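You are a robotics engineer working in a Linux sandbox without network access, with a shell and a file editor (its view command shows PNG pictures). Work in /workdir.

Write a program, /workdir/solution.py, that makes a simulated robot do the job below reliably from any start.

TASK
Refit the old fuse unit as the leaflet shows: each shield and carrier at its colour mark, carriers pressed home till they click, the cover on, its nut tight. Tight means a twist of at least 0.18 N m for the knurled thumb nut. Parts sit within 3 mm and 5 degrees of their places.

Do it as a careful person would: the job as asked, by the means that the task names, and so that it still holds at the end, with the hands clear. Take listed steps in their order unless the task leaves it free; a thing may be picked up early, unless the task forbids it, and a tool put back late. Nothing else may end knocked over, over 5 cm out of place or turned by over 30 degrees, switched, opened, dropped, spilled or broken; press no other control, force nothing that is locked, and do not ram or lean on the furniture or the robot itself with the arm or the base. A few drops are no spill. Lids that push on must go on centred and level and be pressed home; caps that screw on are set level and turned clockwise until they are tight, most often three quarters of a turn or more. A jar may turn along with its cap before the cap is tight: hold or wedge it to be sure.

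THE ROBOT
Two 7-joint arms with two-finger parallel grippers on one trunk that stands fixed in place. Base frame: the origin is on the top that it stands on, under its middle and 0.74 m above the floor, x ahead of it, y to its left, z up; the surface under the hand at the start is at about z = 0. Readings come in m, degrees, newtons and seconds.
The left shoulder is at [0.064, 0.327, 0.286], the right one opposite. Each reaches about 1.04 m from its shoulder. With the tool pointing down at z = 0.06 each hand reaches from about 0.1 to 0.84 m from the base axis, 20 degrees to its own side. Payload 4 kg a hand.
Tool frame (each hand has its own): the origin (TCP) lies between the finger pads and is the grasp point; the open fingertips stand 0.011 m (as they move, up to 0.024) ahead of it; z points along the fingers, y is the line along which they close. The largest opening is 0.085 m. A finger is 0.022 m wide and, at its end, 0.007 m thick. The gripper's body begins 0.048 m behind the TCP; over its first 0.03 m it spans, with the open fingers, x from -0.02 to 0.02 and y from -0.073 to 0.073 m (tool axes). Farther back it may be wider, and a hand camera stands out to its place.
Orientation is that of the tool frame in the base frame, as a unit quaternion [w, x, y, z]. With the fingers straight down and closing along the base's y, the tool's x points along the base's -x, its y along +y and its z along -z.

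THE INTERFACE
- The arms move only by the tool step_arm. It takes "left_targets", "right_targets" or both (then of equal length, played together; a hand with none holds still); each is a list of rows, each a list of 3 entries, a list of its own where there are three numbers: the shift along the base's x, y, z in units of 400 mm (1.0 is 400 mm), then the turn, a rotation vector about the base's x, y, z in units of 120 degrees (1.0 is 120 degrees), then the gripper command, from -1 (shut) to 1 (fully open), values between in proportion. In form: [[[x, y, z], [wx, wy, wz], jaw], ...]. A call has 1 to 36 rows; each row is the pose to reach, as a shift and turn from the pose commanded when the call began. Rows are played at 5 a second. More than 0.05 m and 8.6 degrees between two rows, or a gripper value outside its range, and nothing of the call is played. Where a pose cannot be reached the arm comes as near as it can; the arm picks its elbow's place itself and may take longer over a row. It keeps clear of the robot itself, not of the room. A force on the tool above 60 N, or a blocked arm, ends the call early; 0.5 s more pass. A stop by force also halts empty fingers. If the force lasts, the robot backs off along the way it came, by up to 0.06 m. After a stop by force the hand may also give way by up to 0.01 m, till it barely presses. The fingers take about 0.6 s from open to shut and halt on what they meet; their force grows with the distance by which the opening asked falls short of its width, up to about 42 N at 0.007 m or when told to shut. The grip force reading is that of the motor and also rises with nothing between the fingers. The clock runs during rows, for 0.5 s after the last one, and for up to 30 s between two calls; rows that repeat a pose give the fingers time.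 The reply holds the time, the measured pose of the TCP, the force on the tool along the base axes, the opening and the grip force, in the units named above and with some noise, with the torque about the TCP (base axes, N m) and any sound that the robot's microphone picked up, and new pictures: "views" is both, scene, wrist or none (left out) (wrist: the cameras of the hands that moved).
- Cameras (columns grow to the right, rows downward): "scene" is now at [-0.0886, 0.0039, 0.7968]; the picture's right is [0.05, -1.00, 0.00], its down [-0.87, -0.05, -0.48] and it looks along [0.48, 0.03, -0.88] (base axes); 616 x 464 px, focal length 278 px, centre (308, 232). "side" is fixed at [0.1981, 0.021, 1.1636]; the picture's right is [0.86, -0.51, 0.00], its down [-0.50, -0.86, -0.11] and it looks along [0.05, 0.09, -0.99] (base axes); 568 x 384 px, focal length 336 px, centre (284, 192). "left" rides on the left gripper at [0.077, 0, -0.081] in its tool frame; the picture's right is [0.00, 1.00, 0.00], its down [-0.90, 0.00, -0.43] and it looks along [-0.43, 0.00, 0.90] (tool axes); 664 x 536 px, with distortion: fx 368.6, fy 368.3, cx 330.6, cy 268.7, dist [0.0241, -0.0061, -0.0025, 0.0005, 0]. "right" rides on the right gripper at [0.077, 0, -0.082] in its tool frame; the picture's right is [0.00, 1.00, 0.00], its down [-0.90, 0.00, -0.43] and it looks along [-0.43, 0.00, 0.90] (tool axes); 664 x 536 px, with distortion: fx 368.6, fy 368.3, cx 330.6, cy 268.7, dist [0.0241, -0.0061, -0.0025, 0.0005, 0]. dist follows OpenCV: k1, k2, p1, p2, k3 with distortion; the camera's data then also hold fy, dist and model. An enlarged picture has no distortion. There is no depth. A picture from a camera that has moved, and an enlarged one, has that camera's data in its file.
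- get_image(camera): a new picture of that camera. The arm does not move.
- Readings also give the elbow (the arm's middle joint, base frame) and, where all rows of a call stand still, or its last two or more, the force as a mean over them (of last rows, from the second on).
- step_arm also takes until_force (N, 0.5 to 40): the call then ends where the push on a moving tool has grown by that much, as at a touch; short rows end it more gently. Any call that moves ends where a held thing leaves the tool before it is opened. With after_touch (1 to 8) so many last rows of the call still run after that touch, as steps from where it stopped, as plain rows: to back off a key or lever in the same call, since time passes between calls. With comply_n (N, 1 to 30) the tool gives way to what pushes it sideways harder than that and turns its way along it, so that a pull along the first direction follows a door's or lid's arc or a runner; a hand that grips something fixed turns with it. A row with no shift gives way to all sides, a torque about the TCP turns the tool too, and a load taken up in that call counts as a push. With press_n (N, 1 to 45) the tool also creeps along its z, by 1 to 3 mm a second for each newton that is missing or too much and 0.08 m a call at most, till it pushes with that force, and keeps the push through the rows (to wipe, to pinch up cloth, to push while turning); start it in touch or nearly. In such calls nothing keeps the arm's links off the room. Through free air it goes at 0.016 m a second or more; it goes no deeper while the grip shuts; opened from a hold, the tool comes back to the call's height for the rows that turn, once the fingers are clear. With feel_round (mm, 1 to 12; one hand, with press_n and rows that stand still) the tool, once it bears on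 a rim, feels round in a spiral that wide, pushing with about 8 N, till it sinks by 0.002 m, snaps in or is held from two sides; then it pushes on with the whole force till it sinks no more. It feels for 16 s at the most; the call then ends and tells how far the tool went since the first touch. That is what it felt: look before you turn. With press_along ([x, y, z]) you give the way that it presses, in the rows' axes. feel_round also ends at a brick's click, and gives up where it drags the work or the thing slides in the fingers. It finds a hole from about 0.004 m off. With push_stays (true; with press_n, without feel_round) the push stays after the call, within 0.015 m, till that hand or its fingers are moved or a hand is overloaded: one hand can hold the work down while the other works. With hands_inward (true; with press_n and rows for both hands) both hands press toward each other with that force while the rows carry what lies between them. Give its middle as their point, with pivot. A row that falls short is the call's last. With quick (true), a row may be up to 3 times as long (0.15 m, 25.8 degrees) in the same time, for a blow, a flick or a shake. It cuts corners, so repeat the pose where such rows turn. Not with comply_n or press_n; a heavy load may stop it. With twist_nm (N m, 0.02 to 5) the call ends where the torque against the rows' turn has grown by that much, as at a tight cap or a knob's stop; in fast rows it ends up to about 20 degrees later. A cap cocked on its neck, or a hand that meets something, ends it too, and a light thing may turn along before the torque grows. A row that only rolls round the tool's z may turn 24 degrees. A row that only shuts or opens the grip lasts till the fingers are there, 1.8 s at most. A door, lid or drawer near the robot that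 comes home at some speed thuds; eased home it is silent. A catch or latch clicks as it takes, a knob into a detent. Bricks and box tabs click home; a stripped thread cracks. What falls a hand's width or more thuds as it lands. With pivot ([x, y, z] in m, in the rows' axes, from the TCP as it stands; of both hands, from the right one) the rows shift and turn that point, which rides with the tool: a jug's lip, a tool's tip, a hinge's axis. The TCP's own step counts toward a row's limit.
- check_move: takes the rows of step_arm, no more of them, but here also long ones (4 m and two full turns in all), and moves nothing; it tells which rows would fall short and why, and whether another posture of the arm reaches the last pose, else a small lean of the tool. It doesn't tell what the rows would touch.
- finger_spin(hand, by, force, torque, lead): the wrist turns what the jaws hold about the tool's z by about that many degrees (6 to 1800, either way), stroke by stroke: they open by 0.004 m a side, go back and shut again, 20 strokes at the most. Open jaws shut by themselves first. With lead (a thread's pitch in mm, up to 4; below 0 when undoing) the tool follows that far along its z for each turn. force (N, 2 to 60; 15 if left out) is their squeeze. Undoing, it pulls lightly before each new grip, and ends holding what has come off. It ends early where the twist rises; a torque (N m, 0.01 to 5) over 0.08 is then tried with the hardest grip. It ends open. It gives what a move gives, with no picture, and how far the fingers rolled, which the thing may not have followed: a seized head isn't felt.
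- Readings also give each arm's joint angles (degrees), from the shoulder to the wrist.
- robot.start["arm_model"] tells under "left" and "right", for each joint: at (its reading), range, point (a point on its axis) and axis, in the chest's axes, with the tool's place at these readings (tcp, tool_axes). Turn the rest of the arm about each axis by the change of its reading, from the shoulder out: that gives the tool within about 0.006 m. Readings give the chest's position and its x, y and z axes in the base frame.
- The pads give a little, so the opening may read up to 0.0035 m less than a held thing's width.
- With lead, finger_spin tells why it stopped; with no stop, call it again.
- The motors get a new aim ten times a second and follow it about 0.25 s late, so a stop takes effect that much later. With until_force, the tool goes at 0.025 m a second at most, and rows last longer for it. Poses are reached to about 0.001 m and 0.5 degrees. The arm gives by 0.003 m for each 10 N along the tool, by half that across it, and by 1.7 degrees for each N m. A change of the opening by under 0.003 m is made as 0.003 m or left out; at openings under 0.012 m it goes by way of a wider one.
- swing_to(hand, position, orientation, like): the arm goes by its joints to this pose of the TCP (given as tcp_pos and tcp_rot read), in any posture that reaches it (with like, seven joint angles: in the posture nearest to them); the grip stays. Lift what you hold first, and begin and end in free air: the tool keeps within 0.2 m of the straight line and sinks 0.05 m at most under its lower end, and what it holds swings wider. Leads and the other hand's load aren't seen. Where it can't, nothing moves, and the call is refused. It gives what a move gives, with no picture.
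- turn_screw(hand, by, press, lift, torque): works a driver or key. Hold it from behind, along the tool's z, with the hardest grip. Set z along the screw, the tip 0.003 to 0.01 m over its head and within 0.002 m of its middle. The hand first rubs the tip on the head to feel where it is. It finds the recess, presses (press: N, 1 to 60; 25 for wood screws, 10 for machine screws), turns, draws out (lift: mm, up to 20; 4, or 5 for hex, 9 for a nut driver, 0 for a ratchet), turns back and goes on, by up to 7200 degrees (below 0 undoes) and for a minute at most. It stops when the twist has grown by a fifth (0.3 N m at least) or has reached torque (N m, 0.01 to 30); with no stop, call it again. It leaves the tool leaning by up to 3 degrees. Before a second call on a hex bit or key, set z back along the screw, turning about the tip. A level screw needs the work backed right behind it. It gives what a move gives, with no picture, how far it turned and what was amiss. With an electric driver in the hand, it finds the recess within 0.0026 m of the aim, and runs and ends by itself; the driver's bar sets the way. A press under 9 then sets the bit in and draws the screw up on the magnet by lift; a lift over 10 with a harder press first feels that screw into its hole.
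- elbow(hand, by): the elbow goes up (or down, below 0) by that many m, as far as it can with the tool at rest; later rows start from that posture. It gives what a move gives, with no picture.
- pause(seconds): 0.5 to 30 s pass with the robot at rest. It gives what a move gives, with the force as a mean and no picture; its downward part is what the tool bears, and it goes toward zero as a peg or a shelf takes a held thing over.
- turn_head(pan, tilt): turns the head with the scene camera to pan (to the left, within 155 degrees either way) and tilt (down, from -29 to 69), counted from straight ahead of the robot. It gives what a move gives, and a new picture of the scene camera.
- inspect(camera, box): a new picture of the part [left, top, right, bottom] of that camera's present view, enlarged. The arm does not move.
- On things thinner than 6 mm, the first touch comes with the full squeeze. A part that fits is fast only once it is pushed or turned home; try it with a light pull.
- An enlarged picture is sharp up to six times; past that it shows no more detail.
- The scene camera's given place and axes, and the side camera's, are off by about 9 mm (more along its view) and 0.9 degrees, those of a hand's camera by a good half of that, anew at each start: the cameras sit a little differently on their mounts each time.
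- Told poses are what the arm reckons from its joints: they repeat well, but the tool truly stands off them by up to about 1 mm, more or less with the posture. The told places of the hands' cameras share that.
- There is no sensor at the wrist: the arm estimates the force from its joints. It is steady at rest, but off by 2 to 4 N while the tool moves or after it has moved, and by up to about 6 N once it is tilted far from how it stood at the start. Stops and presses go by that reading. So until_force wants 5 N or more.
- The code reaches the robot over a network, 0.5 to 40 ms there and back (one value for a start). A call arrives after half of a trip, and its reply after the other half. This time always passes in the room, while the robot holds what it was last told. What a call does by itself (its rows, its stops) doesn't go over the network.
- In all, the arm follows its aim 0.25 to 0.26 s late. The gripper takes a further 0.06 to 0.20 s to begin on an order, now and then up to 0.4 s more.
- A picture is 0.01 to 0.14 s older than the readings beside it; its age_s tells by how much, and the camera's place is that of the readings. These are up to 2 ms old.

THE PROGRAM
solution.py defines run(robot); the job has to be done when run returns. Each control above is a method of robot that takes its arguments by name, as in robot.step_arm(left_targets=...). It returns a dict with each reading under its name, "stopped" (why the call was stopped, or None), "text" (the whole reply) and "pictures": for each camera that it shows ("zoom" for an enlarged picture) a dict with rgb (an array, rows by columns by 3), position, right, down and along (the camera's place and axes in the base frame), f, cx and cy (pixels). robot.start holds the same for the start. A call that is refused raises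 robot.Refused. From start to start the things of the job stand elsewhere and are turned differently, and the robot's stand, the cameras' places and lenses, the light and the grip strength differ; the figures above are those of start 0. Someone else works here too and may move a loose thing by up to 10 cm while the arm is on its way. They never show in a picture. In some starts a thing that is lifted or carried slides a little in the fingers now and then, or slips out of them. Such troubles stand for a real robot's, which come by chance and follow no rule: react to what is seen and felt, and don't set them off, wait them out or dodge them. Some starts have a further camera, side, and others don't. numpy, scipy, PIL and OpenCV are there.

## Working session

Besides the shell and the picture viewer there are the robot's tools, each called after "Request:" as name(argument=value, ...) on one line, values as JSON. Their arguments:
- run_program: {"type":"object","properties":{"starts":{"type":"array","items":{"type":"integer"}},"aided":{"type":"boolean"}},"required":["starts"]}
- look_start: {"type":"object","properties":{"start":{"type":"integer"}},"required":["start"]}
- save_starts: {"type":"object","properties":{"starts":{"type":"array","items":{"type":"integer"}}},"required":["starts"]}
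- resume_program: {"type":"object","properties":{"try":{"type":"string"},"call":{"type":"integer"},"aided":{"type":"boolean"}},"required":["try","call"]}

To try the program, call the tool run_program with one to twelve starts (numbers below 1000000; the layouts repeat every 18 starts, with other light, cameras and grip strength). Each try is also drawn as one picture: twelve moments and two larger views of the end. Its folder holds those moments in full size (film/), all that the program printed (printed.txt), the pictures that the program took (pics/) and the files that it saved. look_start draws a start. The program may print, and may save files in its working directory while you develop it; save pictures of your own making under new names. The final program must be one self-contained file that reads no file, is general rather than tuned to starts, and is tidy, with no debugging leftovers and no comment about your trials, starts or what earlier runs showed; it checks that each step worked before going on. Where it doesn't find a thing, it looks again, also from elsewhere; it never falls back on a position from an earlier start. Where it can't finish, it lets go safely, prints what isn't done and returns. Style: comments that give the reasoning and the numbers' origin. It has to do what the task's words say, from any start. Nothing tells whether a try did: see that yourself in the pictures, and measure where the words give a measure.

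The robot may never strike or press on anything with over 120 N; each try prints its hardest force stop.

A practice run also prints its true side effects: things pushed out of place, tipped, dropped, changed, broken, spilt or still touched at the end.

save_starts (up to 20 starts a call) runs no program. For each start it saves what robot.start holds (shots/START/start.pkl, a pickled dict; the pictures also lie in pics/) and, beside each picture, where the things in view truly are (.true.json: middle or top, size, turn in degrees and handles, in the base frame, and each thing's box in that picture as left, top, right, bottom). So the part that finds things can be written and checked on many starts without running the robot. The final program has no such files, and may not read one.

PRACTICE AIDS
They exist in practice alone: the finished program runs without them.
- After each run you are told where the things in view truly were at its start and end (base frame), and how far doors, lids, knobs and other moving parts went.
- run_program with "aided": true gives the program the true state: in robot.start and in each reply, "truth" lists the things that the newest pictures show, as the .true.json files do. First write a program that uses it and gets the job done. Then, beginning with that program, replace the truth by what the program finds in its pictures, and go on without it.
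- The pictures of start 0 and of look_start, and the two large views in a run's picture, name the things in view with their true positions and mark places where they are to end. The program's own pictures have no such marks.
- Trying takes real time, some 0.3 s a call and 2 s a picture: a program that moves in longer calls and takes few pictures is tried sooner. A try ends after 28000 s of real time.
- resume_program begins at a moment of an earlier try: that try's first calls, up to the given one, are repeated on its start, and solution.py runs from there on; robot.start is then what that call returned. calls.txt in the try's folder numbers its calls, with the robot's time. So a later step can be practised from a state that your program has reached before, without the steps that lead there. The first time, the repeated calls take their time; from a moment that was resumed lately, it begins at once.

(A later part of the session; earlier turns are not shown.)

```bash
cd /workdir && cat src/d_sight.py src/e_find.py
```

```text
# ---------------------------------------------------------------------------- pictures

UNKNOWN, TEAL, SHADE, PALE, CREAM, WOOD, BROWN, RED, YELLOW, GREEN, BLUE = range(11)
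HUES = {RED: "red", YELLOW: "yellow", GREEN: "green", BLUE: "blue"}


def camera_pose(picture):
    """The told pose of a camera: x to the picture's right, y down it, z along the view."""
    return frame_of(picture["position"], picture["right"], picture["along"])


def fill(canvas, outline, value):
    if len(outline):
        cv2.fillConvexPoly(canvas, np.rint(outline * 8).astype(np.int32), value, shift=3)


@dataclass(eq=False)
class Camera:
    """A pinhole camera."""
    pose: np.ndarray
    lens: np.ndarray
    size: tuple

    @property
    def eye(self):
        return self.pose[:3, 3]

    def project(self, local):
        """Pixels of points given in the camera's frame."""
        return (local / np.maximum(local[..., 2:], 1 * MM)) @ self.lens[:2].T

    def pixels(self, points):
        return self.project((points - self.eye) @ self.pose[:3, :3])

    def inside(self, pixels, border=0):
        return ((pixels >= border) & (pixels <= np.subtract(self.size, 1 + border))).all(-1)

    def ground(self, pixel, height):
        """Where a pixel's ray passes a height."""
        ray = self.pose[:3, :3] @ np.linalg.solve(self.lens, [*pixel, 1])
        return self.eye + ray * (height - self.eye[2]) / min(ray[2], -0.01)

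    def grain(self, point):
        """The size of a pixel at a point."""
        return max((point - self.eye) @ self.pose[:3, 2], 0.02) / self.lens[0, 0]

    def sample(self, layer, points):
        """A layer of the picture's size, read where these points show; zero out of view."""
        pixels = self.pixels(points)
        nearest = np.clip(np.rint(pixels), 0, np.subtract(self.size, 1)).astype(int)
        return layer[nearest[..., 1], nearest[..., 0]] * self.inside(pixels)

    def hull(self, corners):
        """The outline of a convex body in the picture, cut off 15 mm before the lens."""
        local = (corners - self.eye) @ self.pose[:3, :3]
        ahead = local[:, 2] > 15 * MM
        if not ahead.any():
            return np.zeros((0, 2), np.float32)
        if not ahead.all():
            front = local[ahead, None]
            spans = local[~ahead] - front
            local = np.vstack([local[ahead], *(front + spans * (15 * MM - front[..., 2:]) / spans[..., 2:])])
        return cv2.convexHull(self.project(local).astype(np.float32))[:, 0]

    def steep(self, angle):
        """The pixels whose rays are within this angle of straight down."""
        columns, rows = np.meshgrid(*map(np.arange, self.size))
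        rays = normed(np.dstack([columns, rows, np.ones_like(rows)]) @ inverse(self.lens).T)
        return rays @ self.pose[2, :3] < -math.cos(angle)

    def silhouette(self, solids):
        """The pixels that the solids cover; the camera's own housing is left out."""
        mask = np.zeros(self.size[::-1], np.uint8)
        for solid in solids:
            if solid.distance(self.eye) > 0:
                fill(mask, self.hull(solid.corners), 1)
        return mask > 0

    def top_view(self, layer, middle, half_width, grain):
        """A camera at the same eye that looks straight down on a square, and the layer as it sees it.

        In its picture a thing keeps its shape when it is shifted on the table, so one drawing
        of the thing can be slid over the picture.
        """
        size = 2 * round(half_width / grain)
        focal = (self.eye[2] - middle[2]) / grain
        camera = Camera(frame_of(self.eye, (1, 0, 0), -UP), np.diag([focal, focal, 1.0]), (size, size))
        camera.lens[:2, 2] = size / 2 - camera.pixels(middle)
        warp = self.lens @ self.pose[:3, :3].T @ camera.pose[:3, :3] @ inverse(camera.lens)
        return camera, cv2.warpPerspective(layer, warp, camera.size,
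                                           flags=cv2.INTER_NEAREST | cv2.WARP_INVERSE_MAP)


class View(Camera):
    """A picture without lens distortion, and the camera that took it."""

    def __init__(self, picture, correction=None):
        lens = np.array([[picture["f"], 0, picture["cx"]],
                         [0, picture.get("fy", picture["f"]), picture["cy"]], [0, 0, 1]], float)
        self.image = np.asarray(picture["rgb"], np.float32)
        self.told = camera_pose(picture)
        super().__init__(self.told if correction is None else self.told @ correction,
                         lens, self.image.shape[1::-1])
        if picture.get("dist") is not None:
            maps = cv2.initUndistortRectifyMap(lens, np.array(picture["dist"], float), None,
                                               lens, self.size, cv2.CV_32FC1)
            self.image = cv2.remap(self.image, *maps, cv2.INTER_CUBIC, borderMode=cv2.BORDER_REPLICATE)

    @cached_property
    def tints(self):
        """Log ratios red/green and blue/green, and log brightness, each less the table's own.

        The table is the one large teal surface. Measuring against it takes out the camera's
        colour cast and exposure; what is colourless then reads about 0.24 in the first ratio.
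        """
        smooth = np.maximum(cv2.GaussianBlur(self.image, (0, 0), 0.7), 0)
        red, green, blue = np.log(smooth + 4).transpose(2, 0, 1)
        tints = np.dstack([red - green, blue - green, green])
        teal = tints[(np.abs(tints[..., 0] + 0.3) < 0.18) & (np.abs(tints[..., 1]) < 0.16) & (green > 4.2)]
        return tints - (np.median(teal, 0) if len(teal) > 2000 else np.float32([-0.24, 0, 5.2]))

    @cached_property
    def classes(self):
        """Each pixel's colour class. The limits lie midway between the things' measured tints."""
        red, blue, light = self.tints.transpose(2, 0, 1)
        strength = np.hypot(red - 0.24, blue)
        hue = np.degrees(np.arctan2(-blue, red - 0.24))
        warm = (strength > 0.36) & (hue > -25) & (hue < 120)
        rules = [(UNKNOWN, light + np.maximum(np.maximum(red - 0.24, blue), 0) < -1.5),
                 (BLUE, (blue > 0.25) & (red < 0)), (GREEN, (blue < -0.2) & (red < 0.05)),
                 (RED, warm & (hue < 22)), (BROWN, warm & (light < -0.9)),
                 (YELLOW, warm & (hue > 72) & (strength > 0.5)), (WOOD, warm),
                 (CREAM, (red > 0.12) & (blue < -0.1)), (PALE, red > 0.12),
                 # Lit by the table alone, the sides of a grey part look just like the table in shadow.
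                 (SHADE, (np.abs(blue) < 0.25) & (light < -0.4)), (TEAL, np.abs(blue) < 0.25)]
        return np.select([rule for _, rule in rules], [name for name, _ in rules], UNKNOWN).astype(np.uint8)

    @cached_property
    def table(self):
        return np.isin(self.classes, (TEAL, SHADE))


def slide(camera, evidence, patches):
    """Slide a drawing over the evidence in a top view: the best score, and its shift in pixels.

    The drawing is made of solids, each painted over the last with its weights for the layers
    of the evidence.
    """
    outlines = [camera.hull(solid.corners) for solid, _ in patches]
    corner = np.floor(np.vstack(outlines).min(0))
    width, height = np.ceil(np.vstack(outlines).max(0) - corner).astype(int) + 1
    if max(width, height) > min(camera.size):
        return -np.inf, np.zeros(2)
    drawing = np.zeros((height, width, evidence.shape[2]), np.float32)
    for outline, (_, weights) in zip(outlines, patches):
        fill(drawing, outline - corner, weights)
    _, score, _, spot = cv2.minMaxLoc(cv2.matchTemplate(evidence, drawing, cv2.TM_CCORR))
    return score, spot - corner


def best_pose(camera, evidence, patches, poses):
    """Slide a drawing in each of these poses: the best score, and the pose that it was slid to."""
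    slides = [(*slide(camera, evidence, [(solid.at(pose), weights) for solid, weights in patches]), pose)
              for pose in poses]
    score, shift, pose = max(slides, key=lambda found: found[0])
    place = pose[:3, 3]
    return score, frame(camera.ground(camera.pixels(place) + shift, place[2]) - place) @ pose


def layers(classes, *tables):
    """Layers of evidence: for each table, the worth that it gives to each pixel's class."""
    return np.dstack([np.float32([table.get(name, 0) for name in range(BLUE + 1)])[classes]
                      for table in tables])


def find_edges(view, edges, pose, reach, screens):
    """Look for a model's edges within `reach` pixels across where they should show.

    Gives the model points, the directions of the search, how far along those directions the
    edges lie in the picture, and how plain each is, from 0 to 1.
    """
    rays = normed(carried(inverse(pose), view.eye) - edges["point"])
    facing = np.einsum("nfi,ni->nf", edges["faces"], rays)
    # A crease beside a face seen nearly edge-on would be mistaken for the outline next to it.
    seen = (facing.max(1) > 0) & ((facing.min(1) <= 0) | (edges["crease"] & (facing.min(1) > 0.3)))
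    # A rounded edge shows where the ray grazes it.
    grazing = normed(np.cross(rays, edges["along"]))
    grazing *= np.sign((grazing * edges["faces"].sum(1)).sum(1))[:, None]
    own = edges["point"] + edges["rounding"][:, None] * grazing
    points = carried(pose, own)
    seen &= view.inside(view.pixels(points), reach + 3)
    for solid in screens:
        seen &= ~solid.hides(view.eye, points)
    edges, own, points = edges[seen], own[seen], points[seen]
    if not len(edges):
        return own, np.zeros((0, 2)), np.zeros(0), np.zeros(0)
    pixels = view.pixels(points)
    along, dark = (view.pixels(points + edges[key] @ pose[:3, :3].T * MM) - pixels for key in ("along", "dark"))
    along = normed(along)
    across = along[:, ::-1] * [1, -1]
    steps = np.arange(-2 * reach - 3, 2 * reach + 4) / 2
    lines = pixels[:, None] + across[:, None] * steps[:, None]
    profile = sum(cv2.remap(view.image, (lines + side * along[:, None]).astype(np.float32), None,
                            cv2.INTER_LINEAR) for side in (-1.2, 0, 1.2)) / 3
    change = profile[:, 4:] - profile[:, :-4]
    brighter = change.mean(2)
    # A change of colour counts for more than one of brightness, which a shadow also gives.
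    strength = np.linalg.norm(2 * (change - brighter[..., None]) + brighter[..., None], axis=2)
    strength *= brighter * (dark * across).sum(1)[:, None] <= 0
    before, middle, after, steps = strength[:, :-2], strength[:, 1:-1], strength[:, 2:], steps[3:-3]
    peaks = middle * (middle >= before) * (middle > after)
    pick = np.arange(len(edges)), np.argmax(np.sqrt(peaks) * np.exp(-(steps / reach) ** 2), 1)
    fine = (before - after)[pick] / np.minimum((before + after - 2 * middle)[pick], -1e-3) / 4
    found = (pixels * across).sum(1) + steps[pick[1]] + np.clip(fine, -0.5, 0.5)
    # Grain alone gives peaks of up to about 8 grey levels.
    return own, across, found, np.clip((peaks[pick] - 8) / 25, 0, 1)


def fit_edges(view, edges, pose, spread, screens, axes=np.eye(4)):
    """The pose, near this one, in which a model's edges lie best on those in a view.

    `spread` tells how far it may be off, along and about the given axes; screens(pose) gives
    the solids that may hide edges. Also gives the share of the edges that fit in the end.
    """
    local = inverse(axes) @ pose
    values = np.zeros(6)
    wide = int(np.clip(1.5 * spread[:3].max() / view.grain(pose[:3, 3]), 4, 10))
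    for reach in (wide, wide, 3, 3):
        points, across, found, plain = find_edges(view, edges, pose, reach, screens(pose))

        def misses(trial):
            return (view.pixels(carried(axes @ nudged(local, trial), points)) * across).sum(1) - found

        miss = misses(values)
        slopes = np.column_stack([(misses(values + step) - miss) / 0.01 for step in np.diag(spread * 0.01)])
        change = np.zeros(6)
        for tolerance in (reach / 2, reach / 3, reach / 4):
            # Points on one edge err together, so each counts as if good to 1 pixel only.
            weights = plain / (1 + ((miss + slopes @ change) / tolerance) ** 2)
            change = -np.linalg.solve(slopes.T * weights @ slopes + np.eye(6),
                                      slopes.T * weights @ miss + values / spread)
        values = values + change * spread
        pose = axes @ nudged(local, values)
    hits = np.minimum(2 * plain, 1) * (np.abs(misses(values)) < 1.2)
    return pose, hits.sum() / max(len(hits), 20)


def nudged(pose, values):
    """A pose shifted along, and turned about, the axes of the frame that it is given in."""
    return frame(pose[:3, 3] + values[:3], values[3:6]) @ frame(-pose[:3, 3]) @ pose


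def spread_of(shift, turn):
    return np.append(np.multiply(shift, MM), np.multiply(turn, DEG))


# ---------------------------------------------------------------------------- finding things

def sight_unit(view, near=None):
    """The unit's rough pose: a cream face with a dark switch at one end, and the table round it."""
    middle = np.array([0.3, 0, FACE_HEIGHT]) if near is None else near[:3, 3]
    camera, classes = view.top_view(view.classes, middle, *((0.7, 5 * MM) if near is None else (0.33, 2 * MM)))
    coloured = dict.fromkeys(HUES, 1)
    evidence = layers(classes, {CREAM: 1, PALE: 0.2, TEAL: -1, SHADE: -1}, {BROWN: 1, RED: 1, CREAM: -1, TEAL: -1}, coloured)
    face = Solid(frame((*CASE.pose[:2, 3], 0)), CASE.half * [1, 1, 0])
    patches = [(face.grown(np.array([0.04, 0.04, 0])), (-0.3, 0, 0)), (face, (1, 0, 0)), (SWITCH, (0, 2, 0))]
    patches += [(mark, (0, 0, 3)) for mark in MARKS]
    poses = ([yawed(yaw * DEG, middle) for yaw in range(0, 360, 3)] if near is None
             else [near @ yawed(yaw * DEG) for yaw in np.arange(-4, 4.5, 1)])
    score, pose = best_pose(camera, evidence, patches, poses)
    return pose if score * camera.grain(middle) ** 2 > 0.012 else None    # a third of the face's area


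def sight_leaflet(view, classes):
    """The leaflet's pose, by its foot: a white band with the table before it and at both ends."""
    middle = np.array([0.5, 0, 0])
    camera, classes = view.top_view(classes, middle, 0.75, 4 * MM)
    evidence = layers(classes, {TEAL: -1, SHADE: -1, PALE: 1, CREAM: 0.5})
    width = LEAFLET_HALF_WIDTH
    patches = [(box((-30, 20), (-width - 30, width + 30), (0, 0)), -0.4), (box((0, 30), (-width, width), (0, 0)), 1)]
    score, pose = best_pose(camera, evidence, patches, [yawed(yaw * DEG, middle) for yaw in range(-40, 41, 2)])
    return pose if score * camera.grain(middle) ** 2 > 0.008 else None    # 0.019 with all of it in view


def locate_unit(view, near):
    """The unit's exact pose in the view of a camera that may be off by a centimetre and a degree."""
    pose = sight_unit(view, near)
    if pose is None:
        raise Setback("the unit is not in view")
    for spread in (spread_of((3, 3, 8), (0.3, 0.3, 1)), spread_of((3, 3, 8), (0.9, 0.9, 1))):
        pose, share = fit_edges(view, UNIT_EDGES, pose, spread, lambda at: placed([STUD, SWITCH, LEVER], at, MM))
    if share < 0.4:
        raise Setback("the unit cannot be made out")
    return pose


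def calibrate(sightings, unit):
    """A hand camera's correction and the unit's true pose, from where several views show the unit.

    The camera is off by about 5 mm and half a degree. The unit lies level at a known height.
    Each view adds errors of its own, mostly from the arm's posture.
    """
    spread = np.append(spread_of((5, 5, 5), (0.6, 0.6, 0.6)), spread_of((30, 30, 0.3), (0.03, 0.03, 3)))
    noise = spread_of((0.4, 0.4, 0.4), (0.2, 0.1, 0.1))

    def unknowns(shares):
        values = shares * spread
        return frame(values[:3], values[3:6]), nudged(unit, values[6:])

    def misses(shares):
        correction, pose = unknowns(shares)
        steps = [inverse(pose) @ view.told @ correction @ inverse(view.pose) @ seen for view, seen in sightings]
        return np.concatenate([shares] + [np.append(step[:3, 3], rotation_vector(step)) / noise for step in steps])

    return unknowns(least_squares(misses, np.zeros(12)).x)


def fit_thing(view, kind, pose, spread, screens=(), axes=np.eye(4)):
    """Refine a thing's pose by its edges."""
    return fit_edges(view, kind.edges, pose, spread, lambda at: [*placed(kind.cores, at), *screens], axes)


def fit_load(view, kind, tool, held, opening):
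    """How a held part sits in the tool frame, or None if that can't be seen.

    The pads centre it and square it, but it may slide and turn between them. What lies behind
    it has edges too, so the fit is begun from several places and the best one is kept.
    """
    screens = placed(finger_solids(opening), tool, 0.5 * MM)
    near = [(across, 0, 0) for across in (-2, 0, 2)]
    far = itertools.product(range(-12, 13, 3), (-3, 0, 3, 7, 11), (-24, -12, 0, 12, 24))
    for starts, spread in ((near, spread_of((1.5, 0.5, 0.6), (0.2, 2, 0.2))),
                           (far, spread_of((2, 0.5, 3), (0.2, 6, 0.2)))):
        fits = [fit_thing(view, kind, tool @ nudged(held, spread_of((x, 0, z), (0, turn, 0))), spread, screens, tool)
                for x, z, turn in starts]
        pose, share = max(fits, key=lambda fit: fit[1])
        if share > 0.6:
            return inverse(tool) @ pose
    return None


def coverage(view, evidence, solids):
    """The mean evidence within the solids' outline where there is any, and the share where there is."""
    within = evidence[view.silhouette([solid.grown(-view.grain(solid.pose[:3, 3])) for solid in solids])]
    whole = cv2.contourArea(view.hull(solids[0].corners))
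    known = np.count_nonzero(within)
    return within.sum() / max(known, 1), min(known / max(0.8 * whole, 1), 1)


@dataclass
class Blob:
    """A patch of one colour in a picture."""
    area: int
    middle: np.ndarray
    extent: int
    cut_off: float       # the share of its outline that borders on what can't be seen


def blobs(classes, hue):
    """The patches of a colour, largest first, without the thin fringes that edges have."""
    mask = cv2.morphologyEx((classes == hue).astype(np.uint8), cv2.MORPH_OPEN, np.ones((4, 4), np.uint8))
    unseen = np.pad(classes == UNKNOWN, 5, constant_values=True)
    _, labels, stats, middles = cv2.connectedComponentsWithStats(mask)
    for index in 1 + np.argsort(-stats[1:, cv2.CC_STAT_AREA]):
        hull = cv2.convexHull(cv2.findNonZero((labels == index).astype(np.uint8)))
        ring = np.zeros(unseen.shape, np.uint8)
        cv2.polylines(ring, [hull + 5], True, 1, 8)
        cv2.fillConvexPoly(ring, hull + 5, 0)
        yield Blob(stats[index, cv2.CC_STAT_AREA], middles[index], max(stats[index, 2:4]), unseen[ring > 0].mean())


def sight_large(view, classes, kind, known):
    """The cover or the holder, if enough of it shows. Its last known pose is tried first."""
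    own, likely = (BROWN, {PALE: 0.6, CREAM: 0.6, WOOD: 0.2}) if kind is COVER else (WOOD, {BROWN: 0.2})
    table = {TEAL: -1, SHADE: -1, own: 1, **likely}
    evidence = layers(classes, table)[..., 0]
    height = kind.half[2]
    starts = [] if known is None else [known.pose]
    for blob in itertools.islice(blobs(classes, own), 2):
        place = view.ground(blob.middle, height)
        if blob.area * view.grain(place) ** 2 > 0.004:
            camera, seen = view.top_view(classes, place, 0.27, 2.5 * MM)
            patches = [(kind.solids[0].grown(8 * MM), -0.5), (kind.solids[0], 1)]
            pose = best_pose(camera, layers(seen, table), patches,
                             [yawed(yaw * DEG, place) for yaw in range(0, 180, 5)])[1]
            starts.append(best_pose(camera, layers(seen, table), patches,
                                    [pose @ yawed(yaw * DEG) for yaw in range(-3, 4)])[1])
    for start in starts:
        pose, share = fit_thing(view, kind, start, spread_of((5, 5, 0.5), (0.1, 0.1, 3)))
        filled, shown = coverage(view, evidence, placed(kind.solids, pose))
        if filled > 0.6 and share > 0.35 and shown > (0.15 if known and start is known.pose else 0.5):
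            return Thing(kind, "", pose, share * shown, view.grain(pose[:3, 3]))
    return None


def explain_blob(view, classes, hue, blob, stands, lies):
    """The part, lying in one of these ways, that best accounts for a patch of colour."""
    own = (PALE, CREAM) if hue == PALE else (hue,)
    body = {TEAL: -1, SHADE: 0.2 if hue == PALE else -1, WOOD: -1, CREAM: -1, **dict.fromkeys(own, 1)}
    blade = {TEAL: -0.5, YELLOW: 1, WOOD: 0.5, BROWN: 0.5}
    centre = view.ground(blob.middle, 20 * MM)
    camera, seen = view.top_view(classes, centre, blob.extent * view.grain(centre) / 2 + 45 * MM, 1.5 * MM)
    evidence = layers(seen, body, blade)
    guesses = []
    for kind, rest in lies:
        # A ring round the body counts against more of the same colour. The drawing gains half
        # a pixel all round, so the body is drawn that much smaller.
        patches = [(kind.solids[0].grown(3 * MM), (-0.5, 0)), *((solid, (0, 1)) for solid in kind.solids[1:]),
                   (kind.solids[0].grown(-0.6 * MM), (1, 0))]
        lopsided = kind is CARRIER and (rest is ON_SIDE or rest is ON_END)
        yaws = [0] if kind is NUT and rest is FLAT else range(0, 360 if lopsided else 180, 12)
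        for place in stands(view, kind, rest, blob.middle):
            poses = [yawed(yaw * DEG, place) @ rest for yaw in yaws]
            guesses.append((*best_pose(camera, evidence, patches, poses), kind))
    found = []
    evidence = layers(classes, body)[..., 0]
    for score, pose, kind in sorted(guesses, key=lambda guess: -guess[0])[:4]:
        pose, share = fit_thing(view, kind, pose, spread_of((3, 3, 0.3), (0.3, 0.3, 8)))
        solid = kind.solids[0].at(pose)
        filled, shown = coverage(view, evidence, [solid])
        lead = score / max(guess[0] for guess in guesses)
        if filled > 0.5 and shown > 0.5 and score > 0:
            whole = min(shown / 0.9, 1) * min(1.15 - 1.5 * blob.cut_off, 1)
            found.append(Thing(kind, HUES.get(hue), pose, share * filled * lead * whole, view.grain(pose[:3, 3])))
    return max(found, key=lambda thing: thing.match, default=None)


def white_or_grey(view, thing):
    """Tell the two pale colours apart by a part's upper face.

    Against the table round it, white was measured at 0.2 to 0.5 in log brightness and grey at
    -0.2 to 0. White is also the warmer: 0.27 in log red/blue, to grey's 0.19.
    """
    solid = thing.solids()[0]
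    corners = solid.grown(-2 * MM).corners
    top = np.zeros(view.size[::-1], np.uint8)
    fill(top, view.hull(corners[np.argsort(corners[:, 2])[4:]]), 1)
    face, table = view.tints[top > 0], view.tints[view.silhouette([solid.grown(45 * MM)]) & view.table]
    if not len(face):
        return "grey"
    red, blue, light = np.median(face[face[:, 2] >= np.median(face[:, 2])], 0)
    light -= np.percentile(table[:, 2], 70) if len(table) else 0
    return "white" if (light - 0.1) / 0.2 + (red - blue - 0.23) / 0.04 > 0 else "grey"


def sight_parts(view, classes, stands):
    """The shields, carriers and nut in a view. What is found is wiped out of `classes`."""
    things = []
    # Yellow comes last, when the brass blades of the other carriers have been wiped out.
    for hue in (RED, GREEN, BLUE, PALE, YELLOW):
        kinds = (SHIELD, CARRIER, NUT) if hue == YELLOW else (SHIELD, CARRIER)
        lies = [(kind, rest) for kind in kinds for rest in kind.rests]
        usual = [(kind, rest) for kind, rest in lies if rest is FLAT or (kind is CARRIER and rest is ON_SIDE)]
        # Two parts of one class may run together in one patch, hence the second pass.
        for _ in range(2):
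            count = len(things)
            for blob in blobs(classes, hue):
                grain = view.grain(view.ground(blob.middle, 20 * MM))
                if blob.area * grain ** 2 < 300 * MM * MM or blob.extent * grain > 0.17 or blob.cut_off > 0.45:
                    continue
                thing = explain_blob(view, classes, hue, blob, stands, usual)
                if thing is None or thing.match < 0.6:
                    thing = explain_blob(view, classes, hue, blob, stands, lies)
                if thing is not None and thing.match > 0.35:
                    if hue == PALE:
                        thing.colour = white_or_grey(view, thing)
                    thing.colour = "" if thing.kind is NUT else thing.colour
                    classes[view.silhouette(thing.solids(2.5 * MM))] = UNKNOWN
                    things.append(thing)
            if len(things) == count:
                break
    return things
```

```bash
cd /workdir && cat src/f_bench.py src/g_plan.py
```

```text
# ---------------------------------------------------------------------------- the workplace

CELL = 10 * MM
# Tints of the six colour marks, as View.tints gives them.
MARK_TINTS = {"white": (0.26, 0, 0.45), "grey": (0.24, 0.08, -0.1), "red": (1.4, -0.1, -1.1),
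              "green": (-0.5, -0.5, -0.15), "blue": (-0.8, 0.65, -0.5), "yellow": (0.42, -1.2, 0.25)}


class Bench:
    """All that has been seen of the table, and of the things on it."""

    def __init__(self, arms):
        self.arms = arms
        self.unit = self.leaflet = None
        self.things = []
        # A grid over the table: which cells belong to it, and which were seen to be bare.
        x, y = np.meshgrid(np.arange(-0.1, 0.76, CELL), np.arange(-1.1, 1.1, CELL), indexing="ij")
        self.cells = np.dstack([x, y, np.zeros_like(x)])
        self.table = np.ones(x.shape, bool)
        self.bare = np.zeros(x.shape, bool)

    def known(self, kind, colour=""):
        """The best sighting of a thing, or None."""
        return max((thing for thing in self.things if (thing.kind, thing.colour) == (kind, colour)),
                   key=lambda thing: (thing.seated, thing.match), default=None)

    def forget(self, thing):
        self.things = [other for other in self.things if other is not thing]

    def fixtures(self):
        """The mast, the arms' feet, the unit and the leaflet, each with a margin for its place."""
        solids = placed(MAST + [solid for arm in self.arms for solid in arm.chain.foot], frame(), 4 * MM)
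        if self.leaflet is None:
            # Before the first look: nothing is taller than the stud, but for the leaflet at the back.
            return solids + [box((0, 720), (-900, 900), (0, 110)), box((390, 720), (-900, 900), (0, 270))]
        return solids + placed(UNIT_SOLIDS, self.unit) + placed(LEAFLET_SOLIDS, self.leaflet, 15 * MM)

    def obstacles(self, arm, others, but=None):
        """What an arm must keep clear of, with the other arm in the posture `others`."""
        other, = (each for each in self.arms if each is not arm)
        things = [solid for thing in self.things if thing is not but
                  for solid in thing.solids(0 if thing.seated else 1 * MM)]
        return ([TABLE, WALL] + self.fixtures() + things
                + placed(other.chain.solids(others, FULL_OPENING), frame(), 25 * MM))

    def footprint(self, solids):
        """The cells under the solids."""
        mask = np.zeros(self.bare.shape, np.uint8)
        origin = self.cells[0, 0]
        axes = np.array([self.cells[0, 1] - origin, self.cells[1, 0] - origin]) / CELL ** 2
        for solid in solids:
            fill(mask, cv2.convexHull(np.float32((solid.corners - origin) @ axes.T))[:, 0], 1)
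        return mask > 0

    def standing(self):
        """The cells on which something is known to stand."""
        low = [solid for solid in self.fixtures() if solid.corners[:, 2].min() < 0.05]
        return self.footprint(low + [solid for thing in self.things for solid in thing.solids()])

    def within_reach(self):
        """The cells that an arm reaches with its tool pointing down, and from which it reaches the unit."""
        spans = [np.linalg.norm(self.cells[..., :2] - place[:2], axis=2)
                 for place in (self.unit[:3, 3], *(arm.chain.shoulder for arm in self.arms))]
        return (spans[0] < 0.75) & (np.minimum(spans[1], spans[2]) < 0.75)

    def unseen(self):
        """The patches of the table, large enough for a part, that no picture has shown."""
        behind_leaflet = self.footprint([box((0, 500), (-LEAFLET_HALF_WIDTH, LEAFLET_HALF_WIDTH), (0, 0)).at(self.leaflet)])
        unseen = self.table & self.within_reach() & ~(self.bare | self.standing() | behind_leaflet)
        return cv2.morphologyEx(unseen.astype(np.uint8), cv2.MORPH_OPEN, np.ones((2, 2), np.uint8)) > 0

    def free_spots(self, room):
        """Places with so much bare table all round, and the room that each really has."""
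        free = CELL * cv2.distanceTransform((self.bare & ~self.standing()).astype(np.uint8), cv2.DIST_L2, 5)
        spots, free = self.cells[::4, ::4], free[::4, ::4]
        return spots[free > room], free[free > room]

    def outline_table(self, view):
        """Take the table's extent from a view of all of it: the hull of its larger teal patches."""
        teal = cv2.morphologyEx(view.sample(view.table, self.cells).astype(np.uint8),
                                cv2.MORPH_OPEN, np.ones((7, 7), np.uint8))
        if teal.any():
            fill(teal, cv2.convexHull(cv2.findNonZero(teal))[:, 0], 1)
            self.table = teal > 0

    def cleaned(self, view):
        """The view's colour classes without what could be mistaken for a loose thing."""
        classes = view.classes.copy()
        on_table = np.zeros(classes.shape, np.uint8)
        columns, rows = cv2.convexHull(cv2.findNonZero(self.table.astype(np.uint8)))[:, 0].T
        fill(on_table, view.hull(self.cells[rows, columns]), 1)
        robot = placed(MAST, frame(), 8 * MM) + [solid for arm in self.arms for solid in
                                                 arm.chain.foot + arm.chain.solids(arm.posture, arm.opening)]
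        if self.leaflet is not None:
            corners = [solid.corners for solid in placed(LEAFLET_SOLIDS, self.leaflet, 8 * MM)]
            fill(on_table, view.hull(np.vstack(corners)), 0)
        classes[(view.silhouette(robot) | (on_table == 0)) & ~view.table] = UNKNOWN
        # At a flat angle, parts hide each other and their places are uncertain.
        classes[~view.steep(56 * DEG)] = UNKNOWN
        classes[view.silhouette(placed([CASE, BOARD], self.unit, 6 * MM)) & np.isin(classes, (WOOD, BROWN))] = CREAM
        hidden = placed([SWITCH, LEVER, STUD, *MARKS], self.unit, 2 * MM)
        hidden += [solid for thing in self.things if thing.seated for solid in thing.solids(2 * MM)]
        hidden += [solid.grown(1.5 * MM) for arm in self.arms for solid in arm.hand_solids()]
        classes[view.silhouette(hidden)] = UNKNOWN
        return classes

    def stands(self, view, kind, rest, pixel):
        """Where a part's middle may be if it shows at this pixel: one place for each level that bears it."""
        height = kind.resting(rest, 0, 0, 0)[2, 3]
        upright = kind is CARRIER and rest is FLAT
        # Besides on a top: in a pocket, on a shield, or with the blades in a shield's or the holder's slots.
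        in_unit = [-4] if kind is SHIELD and rest is FLAT else [-10, -4, 8] if upright else [8]
        supports = [(CASE.at(self.unit), [0, *in_unit])]
        supports += [(thing.solids()[0], [-18, 0] if upright and thing.kind is HOLDER else [0])
                     for thing in self.things if thing.kind in (HOLDER, COVER)]
        on_table = view.ground(pixel, height)
        places = [on_table] if all(solid.grown(UP).distance(on_table) > 0 for solid, _ in supports) else []
        for solid, offsets in supports:
            above = [view.ground(pixel, solid.corners[:, 2].max() + offset * MM + height) for offset in offsets]
            places += [place for place in above if solid.grown(UP).distance(place) < 3 * MM]
        return places

    def study(self, view, small=True):
        """Bring the list of things up to date with a view. Gives the things found in it."""
        classes = self.cleaned(view)
        self.bare |= view.sample(np.isin(classes, (TEAL, SHADE)), self.cells) & self.table
        evidence = classes.copy()
        large = [sight_large(view, classes, kind, self.known(kind)) for kind in (HOLDER, COVER)
                 if not (self.known(kind) and self.known(kind).seated)]
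        found = self.merge(view, evidence, [thing for thing in large if thing], (HOLDER, COVER))
        if not small:
            return found
        if self.known(COVER):
            # The cover's sheen is pale, and would pass for a grey part.
            classes[view.silhouette(self.known(COVER).solids(3 * MM)) & np.isin(classes, (PALE, CREAM))] = WOOD
        parts = sight_parts(view, classes, self.stands)
        return found + self.merge(view, evidence, parts, (SHIELD, CARRIER, NUT))

    def merge(self, view, classes, found, kinds):
        """Weigh new sightings against old ones of these kinds; drop what is seen to be gone."""
        fresh = list(found)
        for old in [thing for thing in self.things if thing.kind in kinds and not thing.seated]:
            own = hue_of(old)
            table = {**dict.fromkeys((TEAL, WOOD) if own == PALE else (TEAL, SHADE, WOOD, CREAM), -1), own: 1}
            filled, shown = coverage(view, layers(classes, table)[..., 0], old.solids()[:1])
            rivals = [new for new in fresh if hue_of(new) == own and (
                old.kind in (HOLDER, COVER) or np.linalg.norm(new.place - old.place) < 30 * MM)]
            if shown > 0.4 and filled < -0.5 or any(new.trust > 0.7 * old.trust for new in rivals):
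                self.forget(old)
            else:
                fresh = [new for new in fresh if new not in rivals]
        self.things += fresh
        return found

    def screens(self):
        """What may hide the unit's edges or a part's."""
        return (placed([STUD, SWITCH, LEVER], self.unit, 1 * MM)
                + [solid.grown(1.5 * MM) for arm in self.arms for solid in arm.hand_solids()])

    def unit_screens(self):
        return self.screens() + [solid for thing in self.things for solid in thing.solids(1 * MM)]

    def measure_unit(self, view):
        """The unit's pose as this view has it, which takes in the small errors of the arm's posture."""
        screens = self.unit_screens()
        pose, share = fit_edges(view, UNIT_EDGES, self.unit, spread_of((1.5, 1.5, 0.7), (0.15, 0.15, 0.3)),
                                lambda _: screens)
        if share < 0.4:
            raise Setback("the unit cannot be made out")
        return pose

    def read_marks(self, views):
        """The colours of the six ways: the one-to-one match with the marks' tints."""
        costs = np.zeros((len(MARKS), len(MARK_TINTS)))
        for view, (row, mark) in itertools.product(views, enumerate(MARKS)):
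            inner = mark.at(self.unit).grown(np.array([-3, -2.5, 0]) * MM)
            if view.inside(view.pixels(inner.corners)).all():
                tint = np.median(view.tints[view.silhouette([inner])], 0)
                costs[row] += np.linalg.norm(np.array(list(MARK_TINTS.values())) - tint, axis=1)
        return [list(MARK_TINTS)[column] for column in linear_sum_assignment(costs)[1]]


def hue_of(thing):
    """The colour class of a thing's body."""
    by_kind = {HOLDER: WOOD, COVER: BROWN, NUT: YELLOW}
    return by_kind.get(thing.kind) or {name: hue for hue, name in HUES.items()}.get(thing.colour, PALE)


# ---------------------------------------------------------------------------- planning

RISE = 80 * MM       # the hand comes down to a part or a seat, and leaves it, over this height
HALF_TURN = yawed(math.pi)


@dataclass(eq=False)
class Grip:
    """A way to hold a part."""
    pose: np.ndarray     # of the part, in the tool frame
    width: float         # between the pads
    lean: float          # of the hand, as the part is taken
    by_ends: bool        # along its y, as it must be held to be fitted


@dataclass(eq=False)
class Move:
    """A part's way from where it lies to a seat or to a free spot."""
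    arm: Arm
    grip: Grip
    opening: float       # of the fingers as they come down
    pick: np.ndarray     # the posture over the part
    goal: np.ndarray     # the part's pose when it is let go
    drop: np.ndarray     # the posture over the goal
    final: bool          # the goal is its seat


def turns_left(kind, pose):
    """How many quarter turns a part needs to stand upright."""
    up = pose[2, 2]
    return 0 if up > 0.7 or (kind.reversible and up < -0.7) else 2 if up < -0.7 else 1


def squared(pose):
    """The pose with the axis that is nearest to upright made truly so."""
    nearest = np.argmax(np.abs(pose[2, :3]))
    axis = pose[:3, nearest] * np.sign(pose[2, nearest])
    turn = Rotation.align_vectors(UP, axis)[0].as_rotvec()
    return nudged(pose, np.append(np.zeros(3), turn))


def grips_of(thing):
    """Ways to hold a part as it lies: by two opposite upright faces, the hand leaning sideways."""
    kind = thing.kind
    vertical = np.argmax(np.abs(thing.pose[2, :3]))
    up = np.eye(3)[vertical] * np.sign(thing.pose[2, vertical])
    closings = [np.eye(3)[axis] for axis in range(3) if axis != vertical and kind.half[axis] < 38 * MM]
    if kind is NUT:
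        # On its rim the nut is taken by its faces; lying flat, across any diameter.
        closings = [UP] if vertical != 2 else [np.append(way, 0) for way in circle(12)[:6]]
        up = up if vertical == 2 else thing.pose[2, :3]
    floor = (kind.corners @ up).min()
    for closing, lean in itertools.product(closings, range(-70, 71, 10)):
        side, angle = np.cross(up, closing) * (1 if lean >= 0 else -1), abs(lean) * DEG
        width = 2 * (kind.half[0] if kind is NUT and vertical == 2 else np.abs(closing) @ kind.half)
        by_ends = kind is NUT or closing[1] == 1
        # The pad's lowest corner stays 3.5 mm over the ground. As the hand leans, that corner
        # moves in under the part's middle, so that the pad keeps covering the face.
        depth = min(-floor - 3.5 * MM, kind.grip_depth + 8 * MM * math.sin(2 * angle))
        corner = -depth * up - PAD_HALF_WIDTH * math.cos(2 * angle) * side
        approach = side * math.sin(angle) - up * math.cos(angle)
        across = side * math.cos(angle) + up * math.sin(angle)
        tcp = corner + PAD_HALF_WIDTH * across - tip_reach(width) * approach
        for camera_side in (across, -across):
            yield Grip(inverse(frame_of(tcp, camera_side, approach)), width, angle, by_ends)


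class Planner:
    """Chooses the arm, the grip and the postures for a part's next move."""

    def __init__(self, bench):
        self.bench = bench
        # An idle arm waits out at its own side, where it hides least from the head camera.
        self.parked = {}
        for arm in bench.arms:
            outward = np.sign(arm.chain.shoulder[1])
            postures = arm.chain.postures(frame_of((0.07, outward * 0.7, 0.34), (0, outward, 0), -UP))
            self.parked[arm] = postures[np.argmin(np.abs(postures).sum(1))]

    def other(self, arm):
        return next(each for each in self.bench.arms if each is not arm)

    def obstacles(self, arm, but=None):
        return self.bench.obstacles(arm, self.parked[self.other(arm)], but)

    def delay(self, arm, postures):
        """The effort to bring an arm to postures, with that of parking the other arm first."""
        other = self.other(arm)
        return effort(arm.posture, postures) + effort(other.posture, self.parked[other])

    def picks(self, arm, thing, grip):
        """The widest opening with which the fingers get round a part, and the postures over it."""
        tool = thing.pose @ inverse(grip.pose)
        solids = self.obstacles(arm, but=thing)
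        if gaps(balls_at(hand_balls(grip.width), tool[None]), solids).min() > 1.5 * MM:
            for spare in (22 * MM, 14 * MM, 8 * MM):
                opening = min(grip.width + spare, FULL_OPENING)
                postures = arm.reach(tool, RISE, hand_balls(opening), solids + thing.solids())
                if len(postures):
                    return opening, postures
        return 0, []

    def drops(self, arm, thing, grip, goal, final):
        """The postures from which a held part can be lowered to a goal and let go."""
        # The fingertips go right down to the unit's face, so the unit itself doesn't count there.
        solids = [solid for solid in self.obstacles(arm, but=thing)
                  if not (final and solid.corners[:, 2].max() < FACE_HEIGHT + 10 * MM)]
        return arm.reach(goal @ inverse(grip.pose), RISE, hand_balls(min(grip.width + 8 * MM, FULL_OPENING)), solids)

    def cheapest(self, arm, picks, drops):
        costs = self.delay(arm, picks)[:, None] + effort(picks[:, None], drops[None])
        pick, drop = np.unravel_index(np.argmin(costs), costs.shape)
        return costs.min(), picks[pick], drops[drop]

    def direct(self, thing, seat):
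        """The cheapest move straight to the seat, or None."""
        if turns_left(thing.kind, thing.pose):
            return None
        moves = []
        # A part fits either way round and a reversible one either way up; the nut, at any turn.
        seat = seat @ OVER if thing.pose[2, 2] < 0 else seat
        for arm, grip in itertools.product(self.bench.arms, grips_of(thing)):
            opening, picks = self.picks(arm, thing, grip) if grip.by_ends and grip.lean == 0 else (0, [])
            for goal in (seat, seat @ HALF_TURN) if len(picks) else ():
                drops = self.drops(arm, thing, grip, goal, True)
                if len(drops):
                    cost, pick, drop = self.cheapest(arm, picks, drops)
                    moves.append((cost - 20 * opening, Move(arm, grip, opening, pick, goal, drop, True)))
        return min(moves, key=lambda move: move[0])[1] if moves else None

    def stances(self, thing, grip):
        """How a held part can be stood down: as it is, or a quarter turn about the closing line."""
        tool = squared(thing.pose) @ inverse(grip.pose)
        for quarter in (-1, 0, 1):
            turned = tool @ frame(turn=(0, quarter * math.pi / 2, 0))
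            lean = math.acos(np.clip(-turned[2, 2], -1, 1))
            if lean < 71 * DEG:
                yield turns_left(thing.kind, turned @ grip.pose), lean, turned @ grip.pose

    def spot_for(self, arm, thing, grip, stance, picks, seat):
        """A free spot for a part so turned, from which it can go on; with the two postures."""
        spots, room = self.bench.free_spots(np.linalg.norm(thing.kind.half[:2]) + 25 * MM)

        def awkward(points, each):
            """How far places lie outside the ring, 0.28 to 0.62 m from its foot, that suits an arm."""
            span = np.linalg.norm((points - each.chain.shoulder)[..., :2], axis=-1)
            return np.maximum(np.abs(span - 0.45) - 0.17, 0)

        taker = min((arm, self.other(arm)), key=lambda each: max(awkward(seat[:3, 3], each), 0.05))
        # Best is a spot on the way, with room round it, that suits both arms and isn't by the mast.
        costs = (np.linalg.norm(spots - thing.place, axis=1) + np.linalg.norm(spots - seat[:3, 3], axis=1) / 2
                 + 5 * np.maximum(0.11 - room, 0) + 4 * awkward(spots, arm) + 10 * awkward(spots, taker)
                 + 5 * np.maximum(0.13 - spots[:, 0], 0))
        load = hand_balls(grip.width, placed(thing.kind.solids, grip.pose))
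        for spot in spots[np.argsort(costs)][:20]:
            options = []
            for yaw in range(0, 360, 30):
                goal = thing.kind.resting(yawed(yaw * DEG) @ stance, *spot[:2], 0)
                drops = self.drops(arm, thing, grip, goal, False)
                if len(drops):
                    options.append((*self.cheapest(arm, picks, drops), goal))
            for _, pick, drop, goal in sorted(options, key=lambda option: option[0])[:2]:
                if ((turns_left(thing.kind, goal) or self.leads_on(thing, goal, seat))
                        and arm.route(pick, drop, load, self.obstacles(arm, but=thing))):
                    return pick, goal, drop
        return None

    def leads_on(self, thing, pose, seat):
        """Whether the part could go straight to its seat if it stood in this pose."""
        present, thing.pose = thing.pose, pose
        try:
            return self.direct(thing, seat) is not None
        finally:
            thing.pose = present

    def staging(self, thing, seat):
        """A move to a free spot that leaves the part as nearly upright as can be."""
        options = [(left, max(grip.lean, lean) + 0.5 * (not grip.by_ends) + self.delay(arm, arm.posture) / 8,
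                    arm, grip, stance)
                   for grip in grips_of(thing) for left, lean, stance in self.stances(thing, grip)
                   for arm in self.bench.arms if left <= turns_left(thing.kind, thing.pose)]
        failures = 0
        for _, _, arm, grip, stance in sorted(options, key=lambda option: option[:2]):
            opening, picks = self.picks(arm, thing, grip)
            found = len(picks) and self.spot_for(arm, thing, grip, stance, picks, seat)
            if found:
                return Move(arm, grip, opening, *found, False)
            failures += bool(len(picks))
            if failures > 8:
                break
        return None

    def next_move(self, thing, seat):
        move = self.direct(thing, seat) or self.staging(thing, seat)
        if move is None:
            raise Setback(f"no way to take the {thing}")
        return move

    def viewpoint(self, arm, target, distance, yaw, lean=0.0):
        """Postures in which the hand's camera sees a target from so far, above the fingers.

        Yaw is the camera's side of the hand. The target shows 14 degrees off the tool's axis,
        in the middle of the part of the picture that the fingers leave free.
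        """
        tool = frame_of(target, (math.cos(yaw), math.sin(yaw), 0), -UP) @ frame(turn=(0, lean, 0))
        ahead = arm.mount[:3, 3] + distance * np.array([-math.sin(14 * DEG), 0, math.cos(14 * DEG)])
        return arm.reach(tool @ frame(-ahead), 0, arm.balls(), placed(self.obstacles(arm) + [CLUTTER], frame(), 10 * MM))
```

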